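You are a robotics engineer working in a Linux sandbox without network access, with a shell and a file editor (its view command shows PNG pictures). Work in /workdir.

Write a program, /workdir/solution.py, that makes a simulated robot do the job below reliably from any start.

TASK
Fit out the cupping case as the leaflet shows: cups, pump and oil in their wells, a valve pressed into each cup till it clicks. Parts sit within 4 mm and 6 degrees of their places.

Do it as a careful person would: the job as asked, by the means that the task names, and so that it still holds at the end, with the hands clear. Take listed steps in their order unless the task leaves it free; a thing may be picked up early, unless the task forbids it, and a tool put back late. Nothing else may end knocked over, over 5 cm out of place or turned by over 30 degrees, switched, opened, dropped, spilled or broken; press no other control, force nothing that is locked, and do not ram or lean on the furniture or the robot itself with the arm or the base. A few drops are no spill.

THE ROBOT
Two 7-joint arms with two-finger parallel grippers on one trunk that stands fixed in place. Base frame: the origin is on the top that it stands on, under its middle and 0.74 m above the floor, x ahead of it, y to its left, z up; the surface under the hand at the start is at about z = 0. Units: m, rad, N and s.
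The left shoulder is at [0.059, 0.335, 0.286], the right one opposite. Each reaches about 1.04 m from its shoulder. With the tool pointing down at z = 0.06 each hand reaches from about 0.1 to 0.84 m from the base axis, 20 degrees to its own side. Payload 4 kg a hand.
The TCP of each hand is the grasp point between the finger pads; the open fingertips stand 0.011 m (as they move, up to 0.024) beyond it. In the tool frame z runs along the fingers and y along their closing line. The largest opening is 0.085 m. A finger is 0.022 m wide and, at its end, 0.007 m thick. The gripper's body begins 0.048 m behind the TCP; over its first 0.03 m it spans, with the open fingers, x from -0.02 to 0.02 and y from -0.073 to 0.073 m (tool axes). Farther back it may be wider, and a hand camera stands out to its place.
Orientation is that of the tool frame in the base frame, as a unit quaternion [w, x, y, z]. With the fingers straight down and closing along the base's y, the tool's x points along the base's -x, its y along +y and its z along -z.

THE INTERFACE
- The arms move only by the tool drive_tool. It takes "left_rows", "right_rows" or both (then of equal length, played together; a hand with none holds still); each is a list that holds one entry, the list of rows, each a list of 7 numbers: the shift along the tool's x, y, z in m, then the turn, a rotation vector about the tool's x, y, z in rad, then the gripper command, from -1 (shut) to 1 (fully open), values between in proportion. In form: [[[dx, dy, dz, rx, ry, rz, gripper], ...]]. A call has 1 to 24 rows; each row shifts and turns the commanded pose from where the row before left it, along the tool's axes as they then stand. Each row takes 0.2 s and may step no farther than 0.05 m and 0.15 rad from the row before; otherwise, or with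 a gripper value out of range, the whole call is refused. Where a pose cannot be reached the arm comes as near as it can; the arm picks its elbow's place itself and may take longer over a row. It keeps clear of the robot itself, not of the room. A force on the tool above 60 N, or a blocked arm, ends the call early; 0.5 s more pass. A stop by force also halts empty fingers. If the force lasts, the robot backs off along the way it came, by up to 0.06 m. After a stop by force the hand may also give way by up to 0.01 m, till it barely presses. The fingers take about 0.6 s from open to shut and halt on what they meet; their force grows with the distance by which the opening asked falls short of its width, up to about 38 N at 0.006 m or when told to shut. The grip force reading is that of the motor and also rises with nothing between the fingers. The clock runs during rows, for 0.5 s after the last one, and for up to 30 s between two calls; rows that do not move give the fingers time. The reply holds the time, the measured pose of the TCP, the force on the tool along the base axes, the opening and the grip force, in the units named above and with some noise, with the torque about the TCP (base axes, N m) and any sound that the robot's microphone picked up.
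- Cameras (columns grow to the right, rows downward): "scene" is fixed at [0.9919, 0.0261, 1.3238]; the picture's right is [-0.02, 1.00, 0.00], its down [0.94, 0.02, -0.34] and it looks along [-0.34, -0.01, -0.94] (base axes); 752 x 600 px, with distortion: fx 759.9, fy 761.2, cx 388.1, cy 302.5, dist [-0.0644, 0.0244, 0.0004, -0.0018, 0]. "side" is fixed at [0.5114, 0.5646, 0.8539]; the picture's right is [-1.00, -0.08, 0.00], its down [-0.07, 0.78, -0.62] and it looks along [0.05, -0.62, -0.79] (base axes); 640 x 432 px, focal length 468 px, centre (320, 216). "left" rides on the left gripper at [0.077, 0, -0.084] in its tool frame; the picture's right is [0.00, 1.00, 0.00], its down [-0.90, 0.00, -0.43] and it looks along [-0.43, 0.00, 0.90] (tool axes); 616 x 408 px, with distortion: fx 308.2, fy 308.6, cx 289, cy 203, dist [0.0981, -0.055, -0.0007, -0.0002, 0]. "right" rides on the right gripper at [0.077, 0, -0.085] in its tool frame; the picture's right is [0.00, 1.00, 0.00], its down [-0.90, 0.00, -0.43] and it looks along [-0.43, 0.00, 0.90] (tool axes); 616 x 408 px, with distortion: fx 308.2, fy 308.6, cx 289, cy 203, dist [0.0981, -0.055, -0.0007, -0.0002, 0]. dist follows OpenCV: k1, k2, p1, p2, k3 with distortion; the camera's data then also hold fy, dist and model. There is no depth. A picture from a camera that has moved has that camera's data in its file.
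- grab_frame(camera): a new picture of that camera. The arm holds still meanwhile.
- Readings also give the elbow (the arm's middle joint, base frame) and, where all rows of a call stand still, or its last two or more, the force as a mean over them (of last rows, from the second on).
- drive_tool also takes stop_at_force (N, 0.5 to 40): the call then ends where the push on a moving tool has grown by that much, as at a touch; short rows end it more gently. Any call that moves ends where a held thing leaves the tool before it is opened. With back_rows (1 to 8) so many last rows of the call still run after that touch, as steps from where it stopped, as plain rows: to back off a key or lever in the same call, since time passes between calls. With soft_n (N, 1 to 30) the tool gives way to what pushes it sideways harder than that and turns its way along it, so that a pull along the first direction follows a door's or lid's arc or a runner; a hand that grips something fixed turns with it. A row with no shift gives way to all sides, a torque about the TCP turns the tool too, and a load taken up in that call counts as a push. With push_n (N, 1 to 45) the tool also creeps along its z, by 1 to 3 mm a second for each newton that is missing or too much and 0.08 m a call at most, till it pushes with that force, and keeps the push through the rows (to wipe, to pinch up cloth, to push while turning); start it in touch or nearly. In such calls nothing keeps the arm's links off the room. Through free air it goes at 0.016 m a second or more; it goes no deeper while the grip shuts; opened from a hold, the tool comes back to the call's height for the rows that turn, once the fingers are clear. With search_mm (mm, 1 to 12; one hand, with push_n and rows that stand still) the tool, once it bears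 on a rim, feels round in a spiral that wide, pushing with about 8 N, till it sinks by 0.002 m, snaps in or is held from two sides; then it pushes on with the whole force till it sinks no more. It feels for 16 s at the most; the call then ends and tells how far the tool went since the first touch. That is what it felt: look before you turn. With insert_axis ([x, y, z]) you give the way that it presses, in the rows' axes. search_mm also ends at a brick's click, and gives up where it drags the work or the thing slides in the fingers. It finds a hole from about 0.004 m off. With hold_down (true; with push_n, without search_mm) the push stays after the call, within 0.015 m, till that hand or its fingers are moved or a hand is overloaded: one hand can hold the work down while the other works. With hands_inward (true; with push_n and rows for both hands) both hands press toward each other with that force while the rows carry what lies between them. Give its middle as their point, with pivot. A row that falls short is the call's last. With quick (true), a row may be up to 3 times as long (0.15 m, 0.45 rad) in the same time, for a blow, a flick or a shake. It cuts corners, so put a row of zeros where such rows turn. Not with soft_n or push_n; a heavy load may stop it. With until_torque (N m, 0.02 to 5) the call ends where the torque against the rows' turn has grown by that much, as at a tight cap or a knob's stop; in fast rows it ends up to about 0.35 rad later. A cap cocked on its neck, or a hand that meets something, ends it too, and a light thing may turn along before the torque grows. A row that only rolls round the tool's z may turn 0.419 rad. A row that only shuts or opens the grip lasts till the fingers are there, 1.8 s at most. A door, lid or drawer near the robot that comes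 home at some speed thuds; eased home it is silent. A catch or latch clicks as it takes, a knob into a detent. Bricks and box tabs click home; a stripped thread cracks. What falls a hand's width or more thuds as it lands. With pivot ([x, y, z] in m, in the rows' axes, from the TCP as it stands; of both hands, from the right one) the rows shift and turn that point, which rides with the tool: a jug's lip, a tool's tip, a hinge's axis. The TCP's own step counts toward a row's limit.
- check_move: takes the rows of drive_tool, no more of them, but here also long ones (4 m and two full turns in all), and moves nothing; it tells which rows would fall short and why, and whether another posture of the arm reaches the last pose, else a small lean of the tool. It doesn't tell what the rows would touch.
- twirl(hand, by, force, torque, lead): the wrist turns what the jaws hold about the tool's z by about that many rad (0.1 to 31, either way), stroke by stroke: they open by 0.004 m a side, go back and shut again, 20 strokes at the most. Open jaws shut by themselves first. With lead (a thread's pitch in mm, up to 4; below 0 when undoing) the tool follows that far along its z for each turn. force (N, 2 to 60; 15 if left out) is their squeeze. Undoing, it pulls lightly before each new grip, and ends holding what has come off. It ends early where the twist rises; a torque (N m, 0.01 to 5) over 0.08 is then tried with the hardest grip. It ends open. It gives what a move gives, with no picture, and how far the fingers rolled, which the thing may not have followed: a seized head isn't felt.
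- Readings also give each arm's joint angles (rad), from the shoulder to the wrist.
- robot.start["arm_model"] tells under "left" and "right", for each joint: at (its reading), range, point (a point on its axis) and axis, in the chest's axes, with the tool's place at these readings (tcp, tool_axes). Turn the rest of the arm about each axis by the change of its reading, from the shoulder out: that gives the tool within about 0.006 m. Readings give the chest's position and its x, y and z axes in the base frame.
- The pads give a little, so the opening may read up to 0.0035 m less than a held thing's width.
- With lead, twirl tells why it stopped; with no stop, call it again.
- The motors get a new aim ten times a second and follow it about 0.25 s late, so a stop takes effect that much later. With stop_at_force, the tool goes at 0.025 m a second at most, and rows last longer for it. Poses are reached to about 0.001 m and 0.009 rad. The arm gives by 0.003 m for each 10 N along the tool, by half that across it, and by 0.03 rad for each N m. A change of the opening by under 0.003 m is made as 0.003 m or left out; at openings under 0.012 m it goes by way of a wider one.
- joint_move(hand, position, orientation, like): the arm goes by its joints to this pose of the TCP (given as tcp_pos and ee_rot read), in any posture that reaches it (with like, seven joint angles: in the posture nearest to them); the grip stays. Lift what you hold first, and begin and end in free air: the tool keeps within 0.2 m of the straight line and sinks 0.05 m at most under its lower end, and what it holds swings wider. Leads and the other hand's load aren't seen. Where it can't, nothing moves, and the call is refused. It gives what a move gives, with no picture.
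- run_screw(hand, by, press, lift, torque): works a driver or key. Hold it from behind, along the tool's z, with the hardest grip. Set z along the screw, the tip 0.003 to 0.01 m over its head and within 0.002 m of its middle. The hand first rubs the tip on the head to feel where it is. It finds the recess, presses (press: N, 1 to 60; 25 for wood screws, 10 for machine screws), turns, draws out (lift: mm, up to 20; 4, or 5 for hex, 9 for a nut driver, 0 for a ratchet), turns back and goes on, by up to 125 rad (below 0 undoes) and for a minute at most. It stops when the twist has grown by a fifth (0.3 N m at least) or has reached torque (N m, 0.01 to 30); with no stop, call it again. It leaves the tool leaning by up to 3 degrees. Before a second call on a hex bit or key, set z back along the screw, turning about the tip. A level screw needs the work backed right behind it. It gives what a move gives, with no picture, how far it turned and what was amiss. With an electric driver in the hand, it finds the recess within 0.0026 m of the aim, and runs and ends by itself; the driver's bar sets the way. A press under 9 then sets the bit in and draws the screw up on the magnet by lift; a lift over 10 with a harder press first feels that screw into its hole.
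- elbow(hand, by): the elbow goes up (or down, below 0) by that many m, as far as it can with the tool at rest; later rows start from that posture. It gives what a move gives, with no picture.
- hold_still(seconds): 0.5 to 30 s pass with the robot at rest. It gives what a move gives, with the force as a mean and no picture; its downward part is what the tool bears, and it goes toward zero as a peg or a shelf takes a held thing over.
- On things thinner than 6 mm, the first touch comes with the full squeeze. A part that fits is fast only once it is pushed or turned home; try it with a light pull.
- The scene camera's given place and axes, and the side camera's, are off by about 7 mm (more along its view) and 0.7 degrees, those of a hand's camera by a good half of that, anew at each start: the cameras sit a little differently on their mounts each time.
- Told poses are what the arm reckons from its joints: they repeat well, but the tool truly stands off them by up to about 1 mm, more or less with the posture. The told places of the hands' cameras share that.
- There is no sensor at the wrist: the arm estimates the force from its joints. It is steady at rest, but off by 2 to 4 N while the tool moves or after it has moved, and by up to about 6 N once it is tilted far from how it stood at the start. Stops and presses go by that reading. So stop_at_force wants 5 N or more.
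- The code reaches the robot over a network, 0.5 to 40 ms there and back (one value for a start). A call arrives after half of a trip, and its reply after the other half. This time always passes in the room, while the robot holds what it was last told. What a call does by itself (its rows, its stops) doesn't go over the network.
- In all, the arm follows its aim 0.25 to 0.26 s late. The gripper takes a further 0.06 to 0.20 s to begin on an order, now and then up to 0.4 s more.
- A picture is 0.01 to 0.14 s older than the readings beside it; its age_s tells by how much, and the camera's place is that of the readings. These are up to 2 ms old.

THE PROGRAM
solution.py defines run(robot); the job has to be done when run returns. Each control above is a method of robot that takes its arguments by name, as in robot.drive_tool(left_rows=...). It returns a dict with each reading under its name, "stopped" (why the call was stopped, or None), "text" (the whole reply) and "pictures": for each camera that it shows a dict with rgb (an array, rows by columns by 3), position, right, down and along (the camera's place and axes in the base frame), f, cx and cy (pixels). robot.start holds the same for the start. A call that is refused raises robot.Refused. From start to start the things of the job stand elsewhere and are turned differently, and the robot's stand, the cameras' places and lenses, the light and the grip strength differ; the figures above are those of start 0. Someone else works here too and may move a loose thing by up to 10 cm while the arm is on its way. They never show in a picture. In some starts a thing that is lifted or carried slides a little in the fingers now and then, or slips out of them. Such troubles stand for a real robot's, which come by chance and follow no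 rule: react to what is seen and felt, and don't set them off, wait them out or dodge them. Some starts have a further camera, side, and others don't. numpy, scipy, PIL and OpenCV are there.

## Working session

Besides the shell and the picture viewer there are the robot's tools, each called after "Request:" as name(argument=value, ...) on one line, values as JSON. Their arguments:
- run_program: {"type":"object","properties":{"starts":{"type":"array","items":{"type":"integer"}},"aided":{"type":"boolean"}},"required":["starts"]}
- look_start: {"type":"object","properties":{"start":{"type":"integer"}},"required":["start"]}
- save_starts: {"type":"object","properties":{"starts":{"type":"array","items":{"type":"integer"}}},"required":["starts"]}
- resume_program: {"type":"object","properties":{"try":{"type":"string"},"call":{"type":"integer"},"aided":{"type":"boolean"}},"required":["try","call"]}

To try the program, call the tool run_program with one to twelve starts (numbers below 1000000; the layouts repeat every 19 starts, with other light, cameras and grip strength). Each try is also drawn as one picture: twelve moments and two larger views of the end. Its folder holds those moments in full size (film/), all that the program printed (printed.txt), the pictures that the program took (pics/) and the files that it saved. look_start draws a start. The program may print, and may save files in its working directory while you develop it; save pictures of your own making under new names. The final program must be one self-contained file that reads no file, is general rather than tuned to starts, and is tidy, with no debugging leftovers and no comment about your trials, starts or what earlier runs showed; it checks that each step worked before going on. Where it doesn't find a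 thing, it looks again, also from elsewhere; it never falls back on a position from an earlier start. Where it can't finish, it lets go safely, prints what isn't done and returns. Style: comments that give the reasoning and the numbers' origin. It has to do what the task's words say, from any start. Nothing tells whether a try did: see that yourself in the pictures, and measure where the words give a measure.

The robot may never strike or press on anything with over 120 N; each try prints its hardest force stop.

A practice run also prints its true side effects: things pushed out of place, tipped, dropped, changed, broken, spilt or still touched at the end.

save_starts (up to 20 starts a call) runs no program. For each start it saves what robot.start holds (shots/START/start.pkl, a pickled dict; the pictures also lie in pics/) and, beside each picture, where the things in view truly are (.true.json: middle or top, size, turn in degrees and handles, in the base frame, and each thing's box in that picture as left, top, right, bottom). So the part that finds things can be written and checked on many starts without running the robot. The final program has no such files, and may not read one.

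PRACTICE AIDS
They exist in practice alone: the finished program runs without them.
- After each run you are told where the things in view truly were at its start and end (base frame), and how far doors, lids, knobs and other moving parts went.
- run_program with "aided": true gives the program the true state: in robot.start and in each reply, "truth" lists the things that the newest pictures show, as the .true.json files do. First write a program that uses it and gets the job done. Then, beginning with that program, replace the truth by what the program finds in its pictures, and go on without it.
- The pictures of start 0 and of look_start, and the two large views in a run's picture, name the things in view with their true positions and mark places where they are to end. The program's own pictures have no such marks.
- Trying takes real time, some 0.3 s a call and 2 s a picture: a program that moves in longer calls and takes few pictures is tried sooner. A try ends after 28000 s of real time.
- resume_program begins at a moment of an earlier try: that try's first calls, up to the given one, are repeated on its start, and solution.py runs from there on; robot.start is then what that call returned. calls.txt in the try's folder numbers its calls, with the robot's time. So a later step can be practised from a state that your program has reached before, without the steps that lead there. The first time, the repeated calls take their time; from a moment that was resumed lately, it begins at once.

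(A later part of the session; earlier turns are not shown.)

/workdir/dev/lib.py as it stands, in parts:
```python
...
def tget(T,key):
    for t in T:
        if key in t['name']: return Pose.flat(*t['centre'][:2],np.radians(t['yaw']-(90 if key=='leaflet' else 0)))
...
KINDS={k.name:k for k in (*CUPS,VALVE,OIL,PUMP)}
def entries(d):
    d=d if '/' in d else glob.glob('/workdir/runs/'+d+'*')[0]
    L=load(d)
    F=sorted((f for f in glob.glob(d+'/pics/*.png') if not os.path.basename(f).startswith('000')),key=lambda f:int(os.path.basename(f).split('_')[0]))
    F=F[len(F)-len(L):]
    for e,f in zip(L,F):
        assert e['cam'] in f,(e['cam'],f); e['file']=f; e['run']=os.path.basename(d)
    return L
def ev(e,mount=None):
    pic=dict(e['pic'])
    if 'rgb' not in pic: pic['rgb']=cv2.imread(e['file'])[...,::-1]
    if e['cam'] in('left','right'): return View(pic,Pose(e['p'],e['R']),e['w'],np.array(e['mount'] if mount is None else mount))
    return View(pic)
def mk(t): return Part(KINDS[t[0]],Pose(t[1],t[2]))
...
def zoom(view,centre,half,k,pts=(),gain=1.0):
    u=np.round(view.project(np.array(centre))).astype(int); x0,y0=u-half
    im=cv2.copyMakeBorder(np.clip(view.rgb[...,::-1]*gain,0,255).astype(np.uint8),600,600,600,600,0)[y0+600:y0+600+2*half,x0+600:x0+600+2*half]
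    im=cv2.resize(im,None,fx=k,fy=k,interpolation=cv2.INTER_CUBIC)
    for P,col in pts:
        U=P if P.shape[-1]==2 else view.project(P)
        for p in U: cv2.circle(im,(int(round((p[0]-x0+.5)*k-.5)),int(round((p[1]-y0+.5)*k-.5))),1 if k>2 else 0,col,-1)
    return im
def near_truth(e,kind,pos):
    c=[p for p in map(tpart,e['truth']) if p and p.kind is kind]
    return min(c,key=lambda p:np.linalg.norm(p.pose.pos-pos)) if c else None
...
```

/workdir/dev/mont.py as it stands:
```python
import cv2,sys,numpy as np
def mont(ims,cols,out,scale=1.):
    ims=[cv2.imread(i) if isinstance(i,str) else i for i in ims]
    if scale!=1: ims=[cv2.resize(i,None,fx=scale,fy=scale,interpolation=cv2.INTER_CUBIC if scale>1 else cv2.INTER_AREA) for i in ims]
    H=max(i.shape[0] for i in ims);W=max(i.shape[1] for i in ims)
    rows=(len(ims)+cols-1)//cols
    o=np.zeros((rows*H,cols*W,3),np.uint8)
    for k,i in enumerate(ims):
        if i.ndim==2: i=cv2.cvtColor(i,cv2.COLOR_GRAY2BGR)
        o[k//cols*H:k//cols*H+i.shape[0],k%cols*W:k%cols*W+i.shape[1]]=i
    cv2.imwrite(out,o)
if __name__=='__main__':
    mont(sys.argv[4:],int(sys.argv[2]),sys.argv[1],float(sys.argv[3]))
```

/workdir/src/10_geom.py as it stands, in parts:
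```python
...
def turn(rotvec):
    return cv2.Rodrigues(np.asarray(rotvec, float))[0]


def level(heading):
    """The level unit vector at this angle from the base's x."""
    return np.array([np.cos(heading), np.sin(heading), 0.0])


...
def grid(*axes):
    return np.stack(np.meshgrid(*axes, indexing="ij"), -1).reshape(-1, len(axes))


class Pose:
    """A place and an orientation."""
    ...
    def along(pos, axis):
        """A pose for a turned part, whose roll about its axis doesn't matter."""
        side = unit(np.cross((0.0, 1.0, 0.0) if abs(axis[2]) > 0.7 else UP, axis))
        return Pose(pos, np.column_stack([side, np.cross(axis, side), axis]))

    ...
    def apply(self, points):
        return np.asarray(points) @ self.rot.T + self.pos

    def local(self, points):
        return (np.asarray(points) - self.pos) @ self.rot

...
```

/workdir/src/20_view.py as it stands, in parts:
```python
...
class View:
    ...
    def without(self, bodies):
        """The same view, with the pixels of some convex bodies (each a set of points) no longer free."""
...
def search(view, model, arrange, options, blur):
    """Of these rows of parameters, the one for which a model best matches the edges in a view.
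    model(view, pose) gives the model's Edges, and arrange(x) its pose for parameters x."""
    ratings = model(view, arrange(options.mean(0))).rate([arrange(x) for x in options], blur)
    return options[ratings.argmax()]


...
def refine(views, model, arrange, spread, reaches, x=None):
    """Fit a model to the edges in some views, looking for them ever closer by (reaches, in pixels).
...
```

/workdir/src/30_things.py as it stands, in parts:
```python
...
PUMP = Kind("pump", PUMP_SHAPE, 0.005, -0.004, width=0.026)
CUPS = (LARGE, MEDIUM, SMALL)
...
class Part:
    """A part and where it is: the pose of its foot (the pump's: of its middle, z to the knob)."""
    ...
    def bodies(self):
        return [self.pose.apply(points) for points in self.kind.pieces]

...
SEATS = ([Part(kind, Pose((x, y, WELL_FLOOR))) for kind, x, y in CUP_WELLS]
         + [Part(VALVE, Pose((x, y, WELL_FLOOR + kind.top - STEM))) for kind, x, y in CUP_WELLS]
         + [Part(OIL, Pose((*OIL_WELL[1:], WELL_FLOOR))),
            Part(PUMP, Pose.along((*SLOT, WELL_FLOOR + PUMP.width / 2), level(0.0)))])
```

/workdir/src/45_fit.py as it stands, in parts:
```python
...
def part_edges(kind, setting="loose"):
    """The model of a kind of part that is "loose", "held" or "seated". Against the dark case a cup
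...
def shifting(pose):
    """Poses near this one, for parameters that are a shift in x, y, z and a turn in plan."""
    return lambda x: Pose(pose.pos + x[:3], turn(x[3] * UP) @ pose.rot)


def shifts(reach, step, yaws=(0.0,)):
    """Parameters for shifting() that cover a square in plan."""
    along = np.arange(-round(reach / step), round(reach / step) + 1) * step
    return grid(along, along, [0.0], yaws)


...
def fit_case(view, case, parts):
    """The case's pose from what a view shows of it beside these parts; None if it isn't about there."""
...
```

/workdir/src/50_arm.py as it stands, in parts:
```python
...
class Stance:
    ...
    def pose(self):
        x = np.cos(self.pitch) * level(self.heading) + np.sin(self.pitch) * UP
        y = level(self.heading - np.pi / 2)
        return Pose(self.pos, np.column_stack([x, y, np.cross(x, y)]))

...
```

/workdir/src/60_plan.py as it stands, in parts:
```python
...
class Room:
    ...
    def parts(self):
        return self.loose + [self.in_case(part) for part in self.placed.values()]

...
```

```bash
cd /workdir && grep -h "DROP" runs/023*/out.txt | cut -c1-170 | sed 's/^\[[0-9 ]*\] DROP //' | sort | awk '{print}' | cut -c1-150; grep -h TROUBLE runs/023*/out.txt | cut -c1-120 | head; python3 - <<'EOF'
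import sys; sys.path.insert(0,'dev')
from lib import *
ims=[]
for r in ('023_start5','023_start10','023_start13'):
    E=[e for e in entries(r) if e['tag']=='drop' and e['cam']!='scene']
    ims+= [cv2.imread(E[k]['file']) for k in (5,-3)]
mont(ims,3,'/tmp/a.png',0.8)
EOF
```

```text
large cup from [0.442, -0.261, 0.1] [([0.446, -0.331, 0.029], 113, -153.0, '')]
large cup from [0.463, -0.252, 0.071] [([0.479, -0.21, 0.05], 2, 80.0, 'case')]
large cup from [0.563, -0.004, 0.111] [([0.636, -0.064, 0.03], 111, -63.0, '')]
medium cup from [0.498, -0.364, 0.112] [([0.505, -0.35, 0.033], 0, 93.0, '')]
medium cup from [0.517, -0.234, 0.111] [([0.522, -0.225, 0.051], 2, 69.0, 'case')]
medium cup from [0.562, -0.207, 0.112] [([0.513, -0.238, 0.025], 90, -158.0, '')]
medium cup from [0.568, -0.085, 0.072] [([0.492, -0.033, 0.033], 126, -43.0, 'case')]
oil from [0.323, -0.032, 0.08] [([0.399, -0.067, 0.036], 81, -104.0, 'case')]
oil from [0.339, 0.107, 0.101] [([0.334, -0.016, 0.015], 90, 125.0, '')]
oil from [0.372, 0.103, 0.081] [([0.402, 0.053, 0.015], 90, 60.0, '')]
oil from [0.441, 0.099, 0.079] [([0.478, 0.07, 0.032], 57, 40.0, '')]
pump from [0.306, 0.085, 0.066] [([0.309, 0.085, 0.013], 27, -123.0, '')]
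pump from [0.44, 0.083, 0.086] [([0.465, 0.109, 0.034], 45, 137.0, 'case')]
pump from [0.462, 0.144, 0.065] [([0.479, 0.16, 0.023], 135, 168.0, '')]
pump from [0.592, 0.029, 0.065] []
small cup from [0.492, -0.065, 0.111] [([0.456, -0.06, 0.038], 90, 66.0, 'case')]
small cup from [0.498, -0.343, 0.111] [([0.494, -0.382, 0.021], 90, -162.0, '')]
small cup from [0.554, -0.163, 0.072] [([0.52, -0.096, 0.037], 90, -96.0, 'case')]
small cup from [0.605, -0.02, 0.071] [([0.734, -0.044, 0.016], 90, -99.0, '')]
valve from [0.304, 0.208, 0.064] [([0.195, 0.148, 0.012], 90, -29.0, '')]
valve from [0.339, 0.18, 0.062] [([0.325, 0.144, 0.008], 90, 141.0, '')]
valve from [0.365, 0.079, 0.074] [([0.35, 0.086, 0.029], 90, -42.0, 'case')]
valve from [0.383, 0.21, 0.064] [([0.339, 0.239, 0.019], 100, 1.0, '')]
valve from [0.39, 0.08, 0.073] [([0.257, 0.17, 0.012], 90, -65.0, '')]
valve from [0.398, 0.118, 0.081] [([0.4, 0.116, 0.013], 0, 139.0, '')]
valve from [0.399, 0.044, 0.088] [([0.411, -0.006, 0.017], 90, -20.0, 'case')]
valve from [0.414, 0.19, 0.062] [([0.46, 0.155, 0.008], 90, 93.0, '')]
valve from [0.439, 0.032, 0.086] [([0.475, 0.012, 0.029], 90, 88.0, 'case')]
valve from [0.44, -0.028, 0.09] [([0.446, -0.032, 0.033], 36, 122.0, 'case')]
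valve from [0.448, -0.07, 0.085] [([0.478, -0.114, 0.017], 90, 80.0, 'case')]
valve from [0.459, 0.08, 0.074] [([0.462, 0.072, 0.034], 0, 131.0, 'case')]
valve from [0.467, 0.124, 0.07] [([0.489, 0.107, 0.021], 140, -55.0, 'case')]
valve from [0.501, 0.087, 0.064] [([0.492, 0.084, 0.008], 90, 41.0, ''), ([0.452, 0.072, 0.008], 90, 104.0, '')]
valve from [0.507, 0.091, 0.065] [([0.451, 0.077, 0.008], 90, 104.0, '')]
valve from [0.514, -0.125, 0.085] [([0.542, -0.053, 0.016], 90, -144.0, 'case'), ([0.524, -0.054, 0.016], 90, 39.0, 'case')]
valve from [0.537, 0.057, 0.065] [([0.544, 0.023, 0.008], 90, 29.0, '')]
valve from [0.541, 0.038, 0.073] [([0.455, 0.059, 0.007], 90, -37.0, '')]
valve from [0.543, 0.144, 0.061] [([0.578, 0.132, 0.012], 90, 102.0, '')]
valve from [0.56, -0.041, 0.069] [([0.537, -0.055, 0.017], 90, -146.0, 'case')]
valve from [0.561, 0.097, 0.066] [([0.658, 0.042, 0.008], 90, -168.0, '')]
valve from [0.562, 0.098, 0.06] [([0.427, 0.137, 0.012], 90, 107.0, '')]
valve from [0.581, -0.087, 0.086] [([0.596, -0.124, 0.017], 90, 28.0, 'case')]
[67 94] TROUBLE Trouble('the large cup is no longer under the hand')
[2097 2702] TROUBLE Trouble("the valve can't be got at")
```

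View /tmp/a.png

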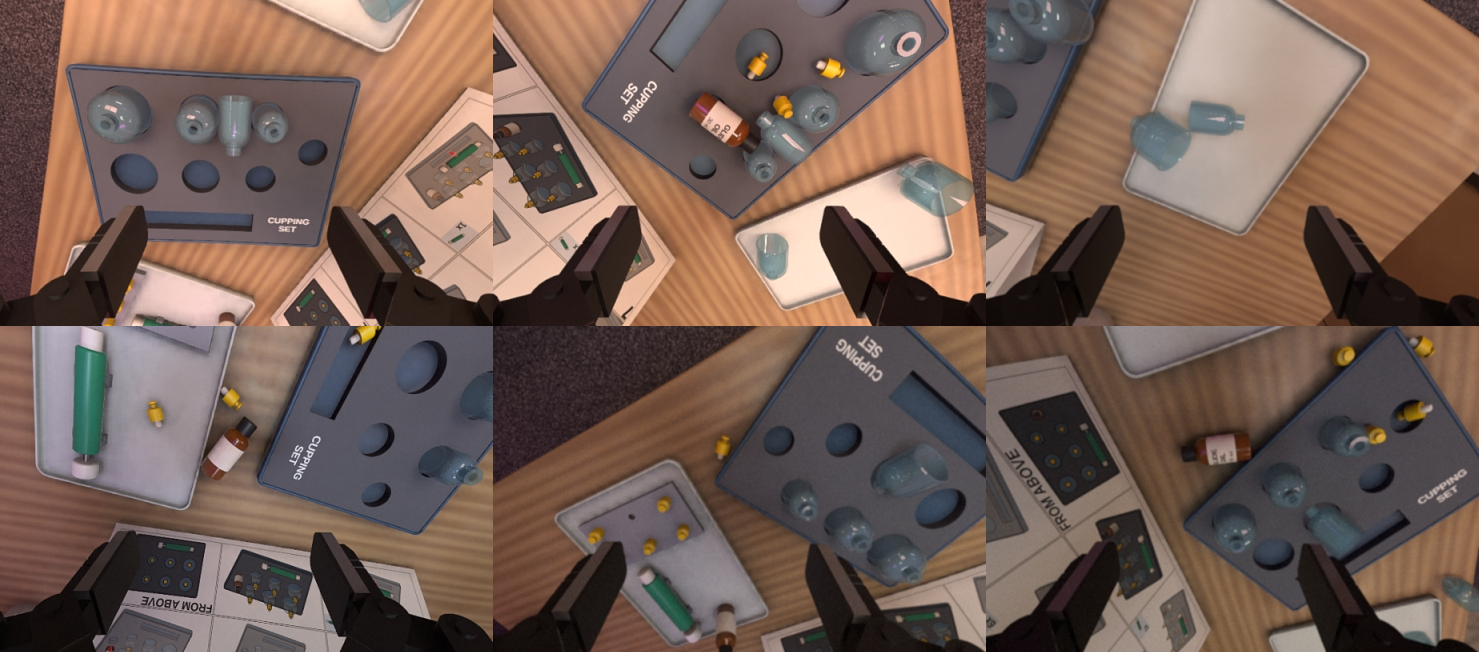

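```bash
cd /workdir && python3 - <<'EOF'
import sys; sys.path.insert(0,'dev')
from lib import *
E=entries('020_start116'); ims=[]
P=Pose.along((0.414,0.218,0.004),level(np.radians(-170)))
for e in E:
    if e['n'] in (365,374,377,381):
        v=ev(e); print(e['n'],e['tag'],P.local(v.pos))
        pts=P.apply(grid([-0.02,0,0.02],[0],np.arange(-0.06,0.061,0.02)))
        ims.append(zoom(v,P.pos,110 if e['n']!=365 else 150,3 if e['n']!=365 else 2.2,[(pts,(0,0,255))]))
mont(ims,2,'/tmp/a.png')
EOF
```

```text
365 around [ 0.0021  0.1188 -0.102 ]
374 trouble [ 0.1172  0.2074 -0.1867]
377 look [ 0.1239  0.2078 -0.1357]
381 above [ 0.1238  0.1479 -0.1381]
```

View /tmp/a.png

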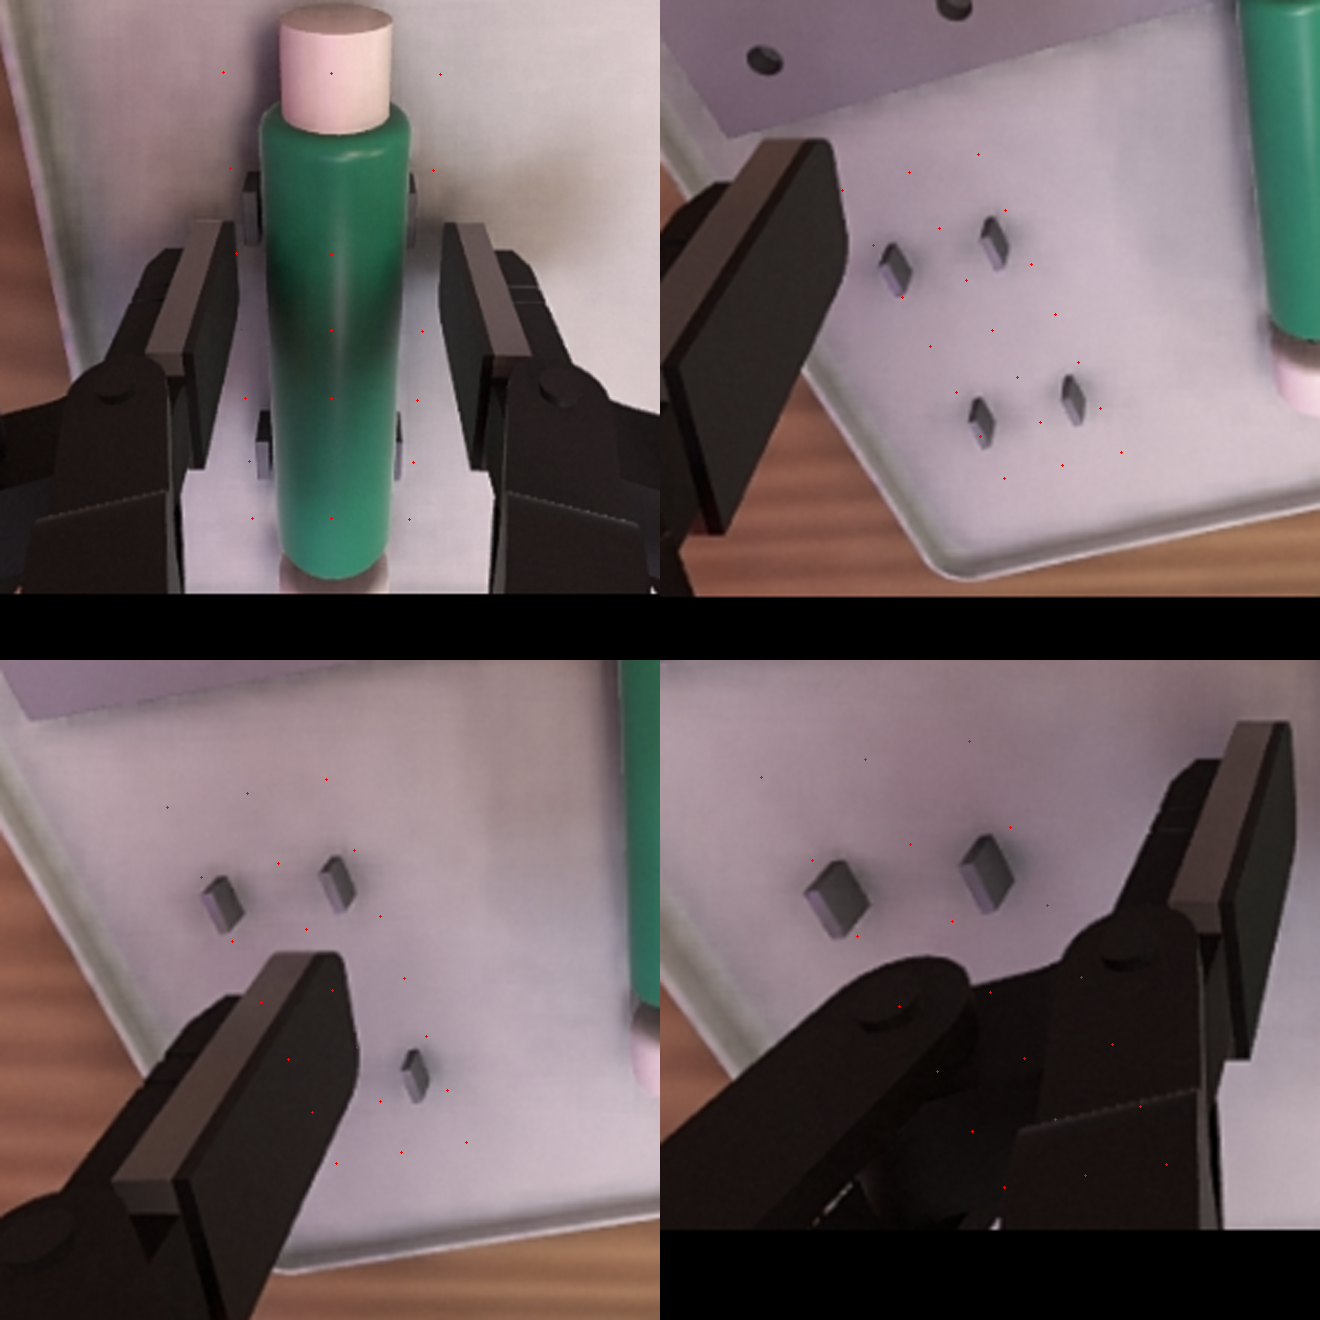

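```bash
cd /workdir && python3 - <<'EOF'
import sys; sys.path.insert(0,'dev')
from lib import *
E=entries('020_start116'); ims=[]
P=Pose.along((0.414,0.218,0.004),level(np.radians(-170)))
def box(sx,sz,h):
    c=grid([sx*0.0135,sx*0.0165],[0,h],[sz*0.030-0.005,sz*0.030+0.005]); return P.apply(c)
for e in E:
    if e['n'] in (365,377,381):
        v=ev(e)
        pts=np.vstack([box(a,b,0.008) for a in(-1,1) for b in (-1,1)])
        ims.append(zoom(v,P.apply((0,0,-0.03 if e['n']!=377 else 0)),55,4 ,[(pts,(0,0,255))],1.3))
mont(ims,3,'/tmp/a.png')
EOF
```

```text
(no output)
```

View /tmp/a.png

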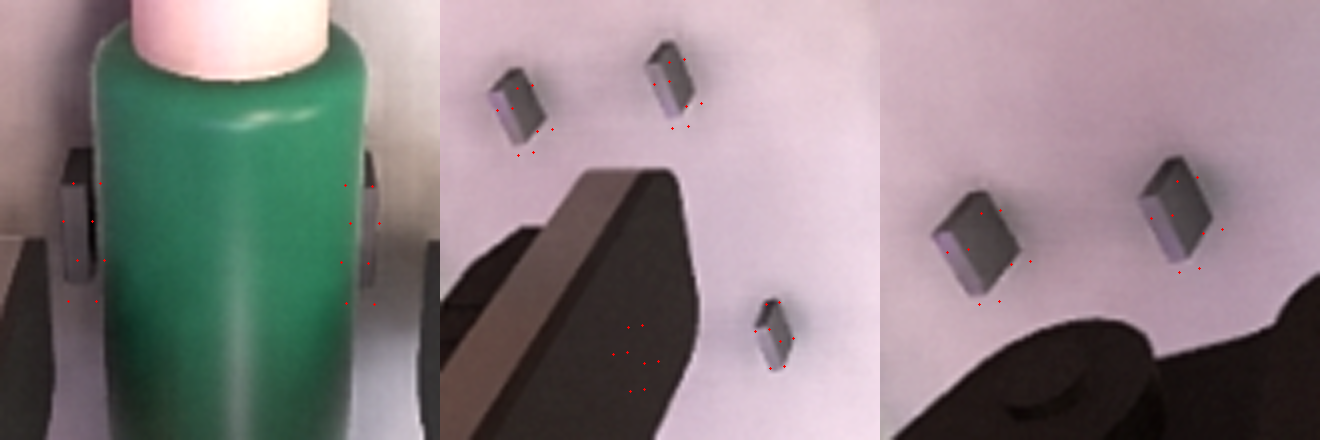

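```bash
cd /workdir && cp -r src /tmp/src_022 && cat > /tmp/t.py <<'EOF'
import sys; sys.path.insert(0,'/workdir/dev')
from lib import *
import lib
N=[]; lib.note=lambda *a:N.append(a)
rows=[]
for d in sorted(glob.glob('runs/01[679]*')+glob.glob('runs/02[02]*')):
    L=entries(d)
    for i,e in enumerate(L[:130]):
        if e['tag'] in('placed',) and 13 in e['placed']:
            v=ev(e); case=Pose(*e['case']); parts=[Part(p.kind,case@p.pose) for p in map(mk,e['placed'].values())]
            case=fit_case(v,case,parts) or case
            p=Part(PUMP,case@SEATS[13].pose); model=part_edges(PUMP,'seated')
            v=v.without(b for q in parts if q.kind not in CUPS and q.kind is not PUMP for b in q.bodies())
            arr=lambda x: p.pose@Pose(x[:3],turn((x[3],x[4],0)))
            x=search(v,model,arr,grid(np.linspace(-.002,.002,5),[0],np.linspace(-.006,.006,13),[0],[0]),2)
            x,h,sh=refine([v],model,arr,(0.002,0.004,0.003,0.03,0.02),(4,3,2,2),x)
            t=near_truth(e,PUMP,p.pose.pos)
            print(e['run'],(x*1e3).round(1),h,round(sh,2),'truth',(p.pose.local(t.pose.pos)*1e3).round(1), 'cam z',round(p.pose.local(v.pos)[2],2)); break
EOF
python3 /tmp/t.py
```

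```text
016_start102 [-1.4 -0.4 -0.1 -4.4  0.2] 194 0.79 truth [-1.2 -0.1  1.3] cam z -0.1
017_start106 [  0.9  -1.6  -0.9 -11.8  -4.7] 203 0.91 truth [ 1.4 -0.1  2.2] cam z 0.1
017_start108 [-0.7 -0.  -1.7 -1.   5.9] 137 0.55 truth [ 0.1 -0.2 -0.9] cam z -0.1
017_start109 [-0.4  0.2 -1.6  1.4  4. ] 110 0.47 truth [-0.   0.2  0.6] cam z -0.11
019_start103 [-0.2  1.7 -2.4 14.7 -2.4] 98 0.4 truth [-1.2  0.5  0.9] cam z -0.1
019_start107 [ -1.4  -1.   -0.7 -22.3  -1.4] 148 0.88 truth [-1.4 -0.1  1.1] cam z 0.1
019_start110 [ 1.  -0.7 -0.9 -2.5  2.7] 216 0.89 truth [-0.2 -0.2  0.1] cam z -0.1
020_start111 [ -1.4  -1.2  -1.  -10.5  -3.5] 211 0.84 truth [-0.1 -0.1 -0.7] cam z -0.1
020_start112 [  0.8  -0.1  -0.6 -23.3  -6.2] 181 0.78 truth [-0.6 -0.   1.3] cam z 0.1
020_start113 [  1.4  -1.5  -1.  -12.9 -11.8] 145 0.93 truth [ 0.7 -0.1 -0.6] cam z -0.1
020_start114 [ 1.  -0.5 -1.7 -6.3 -1.2] 188 0.78 truth [-0.3 -0.1  0.2] cam z -0.1
020_start115 [ -1.2  -2.6  -0.7 -21.    9.3] 145 0.7 truth [-1.4 -0.2 -1.4] cam z -0.1
020_start116 [-0.2 -0.4 -0.8 -4.  -3.4] 120 0.51 truth [ 1.1  0.1 -0.1] cam z -0.1
020_start118 [-0.1  0.5 -2.7  5.1 -5.3] 107 0.42 truth [-0.8  0.  -0.3] cam z -0.1
022_start119 [-0.4  0.6 -1.4  4.2  7.8] 139 0.58 truth [-1.1  0.  -0.8] cam z -0.1
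022_start120 [  1.5  -2.2   0.  -19.6  -3.9] 163 0.95 truth [ 0.9 -0.1 -0.9] cam z -0.1
022_start121 [ -1.6  -1.5  -0.6 -15.7   3.7] 194 0.93 truth [-0.3 -0.1  1.1] cam z -0.1
022_start123 [ -1.6  -1.9  -0.8 -28.7   2.5] 176 0.85 truth [-1.2  0.1 -0.3] cam z -0.03
022_start124 [-0.5 -0.3 -0.9 -3.3  2. ] 110 0.45 truth [-0.2  0.1  0.6] cam z -0.1
022_start125 [-1.3  4.1 -4.3 22.2  7.5] 220 0.88 truth [-1.7  4.  -1.3] cam z 0.1
022_start126 [  1.   -0.5  -1.3 -21.2  -1.8] 204 0.83 truth [0.7 0.  1.9] cam z 0.09
022_start127 [ 0.3  0.6 -2.   7.1 -2.4] 116 0.47 truth [ 0.2 -0.  -0. ] cam z -0.1
022_start128 [-0.8 -0.5 -1.9 -5.8 -4.7] 138 0.56 truth [-1.4 -0.1 -1.1] cam z -0.1
022_start129 [-0.4 -0.6 -0.2 -6.   3.2] 103 0.44 truth [ 0.7 -0.1  0.9] cam z -0.1
022_start130 [-1.3 -0.2  0.4 -2.1 -1.2] 209 0.86 truth [-1.  -0.1  0.6] cam z -0.1
```

```bash
cd /workdir && cat > dev/t_case.py <<'EOF'
import sys; sys.path.insert(0,'/workdir/dev')
from lib import *
R=[]
for d in sorted(glob.glob('runs/01[679]*')+glob.glob('runs/02[02]*')):
    L=entries(d)
    for i,e in enumerate(L[:130]):
        if e['tag']=='over' and e['load'] and e['cam']!='scene':
            v=ev(e); case=Pose(*e['case']); parts=[Part(p.kind,case@p.pose) for p in map(mk,e['placed'].values())]+[mk(t) for t in e['loose']]
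            l=mk(e['load']); parts.append(Part(l.kind,v.tool@l.pose))
            v=v.without(b for p in parts for b in p.bodies()); arr=shifting(case); sp=(0.003,0.003,0.0002,0.01)
            a=refine([v],case_edges,arr,sp,(4,2,2))
            b=refine([v],case_edges,arr,sp,(4,2,2),search(v,case_edges,arr,shifts(0.005,0.001),2))
            T=tget(e['truth'],'case'); seatp=case.local(parts[-1].pose.pos)*(1,1,0)
            err=lambda x:(arr(x).apply(seatp)-T.apply(seatp))[:2]*1e3 if T else np.zeros(2)
            R.append((e['run'],e['n'],l.kind.name,a,b,np.linalg.norm((arr(a[0]).apply(seatp)-case.apply(seatp)))*1e3,np.linalg.norm(arr(a[0]).apply(seatp)-arr(b[0]).apply(seatp))*1e3,err(a[0]),err(b[0])))
print(len(R))
for r in R:
    if r[6]>0.8 or r[5]>2.3 or r[3][1]<=25 or r[3][2]<=0.6: print(r[0],r[1],r[2],'still',r[3][1],round(r[3][2],2),'moved',r[4][1],round(r[4][2],2),'shift %.1f diff %.1f'%r[5:7],r[7].round(1),r[8].round(1))
for k in KINDS: print(k,np.percentile([r[3][1] for r in R if r[2]==k],[0,10,50]))
EOF
python3 dev/t_case.py
```

```text
422
019_start103 385 pump still 41 0.89 moved 40 0.89 shift 2.6 diff 0.0 [-1.9  1.1] [-1.9  1.1]
022_start119 179 valve still 12 0.6 moved 12 0.6 shift 0.3 diff 0.0 [-0.  -0.9] [-0.  -0.9]
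022_start125 369 pump still 35 0.65 moved 41 0.66 shift 0.3 diff 1.6 [1.5 1.1] [0.2 0.2]
large cup [ 66. 132. 215.]
medium cup [ 60.  157.5 212. ]
small cup [ 60. 134. 190.]
valve [ 12.   99.4 175. ]
oil [58.  70.  84.5]
pump [34. 37. 41.]
```

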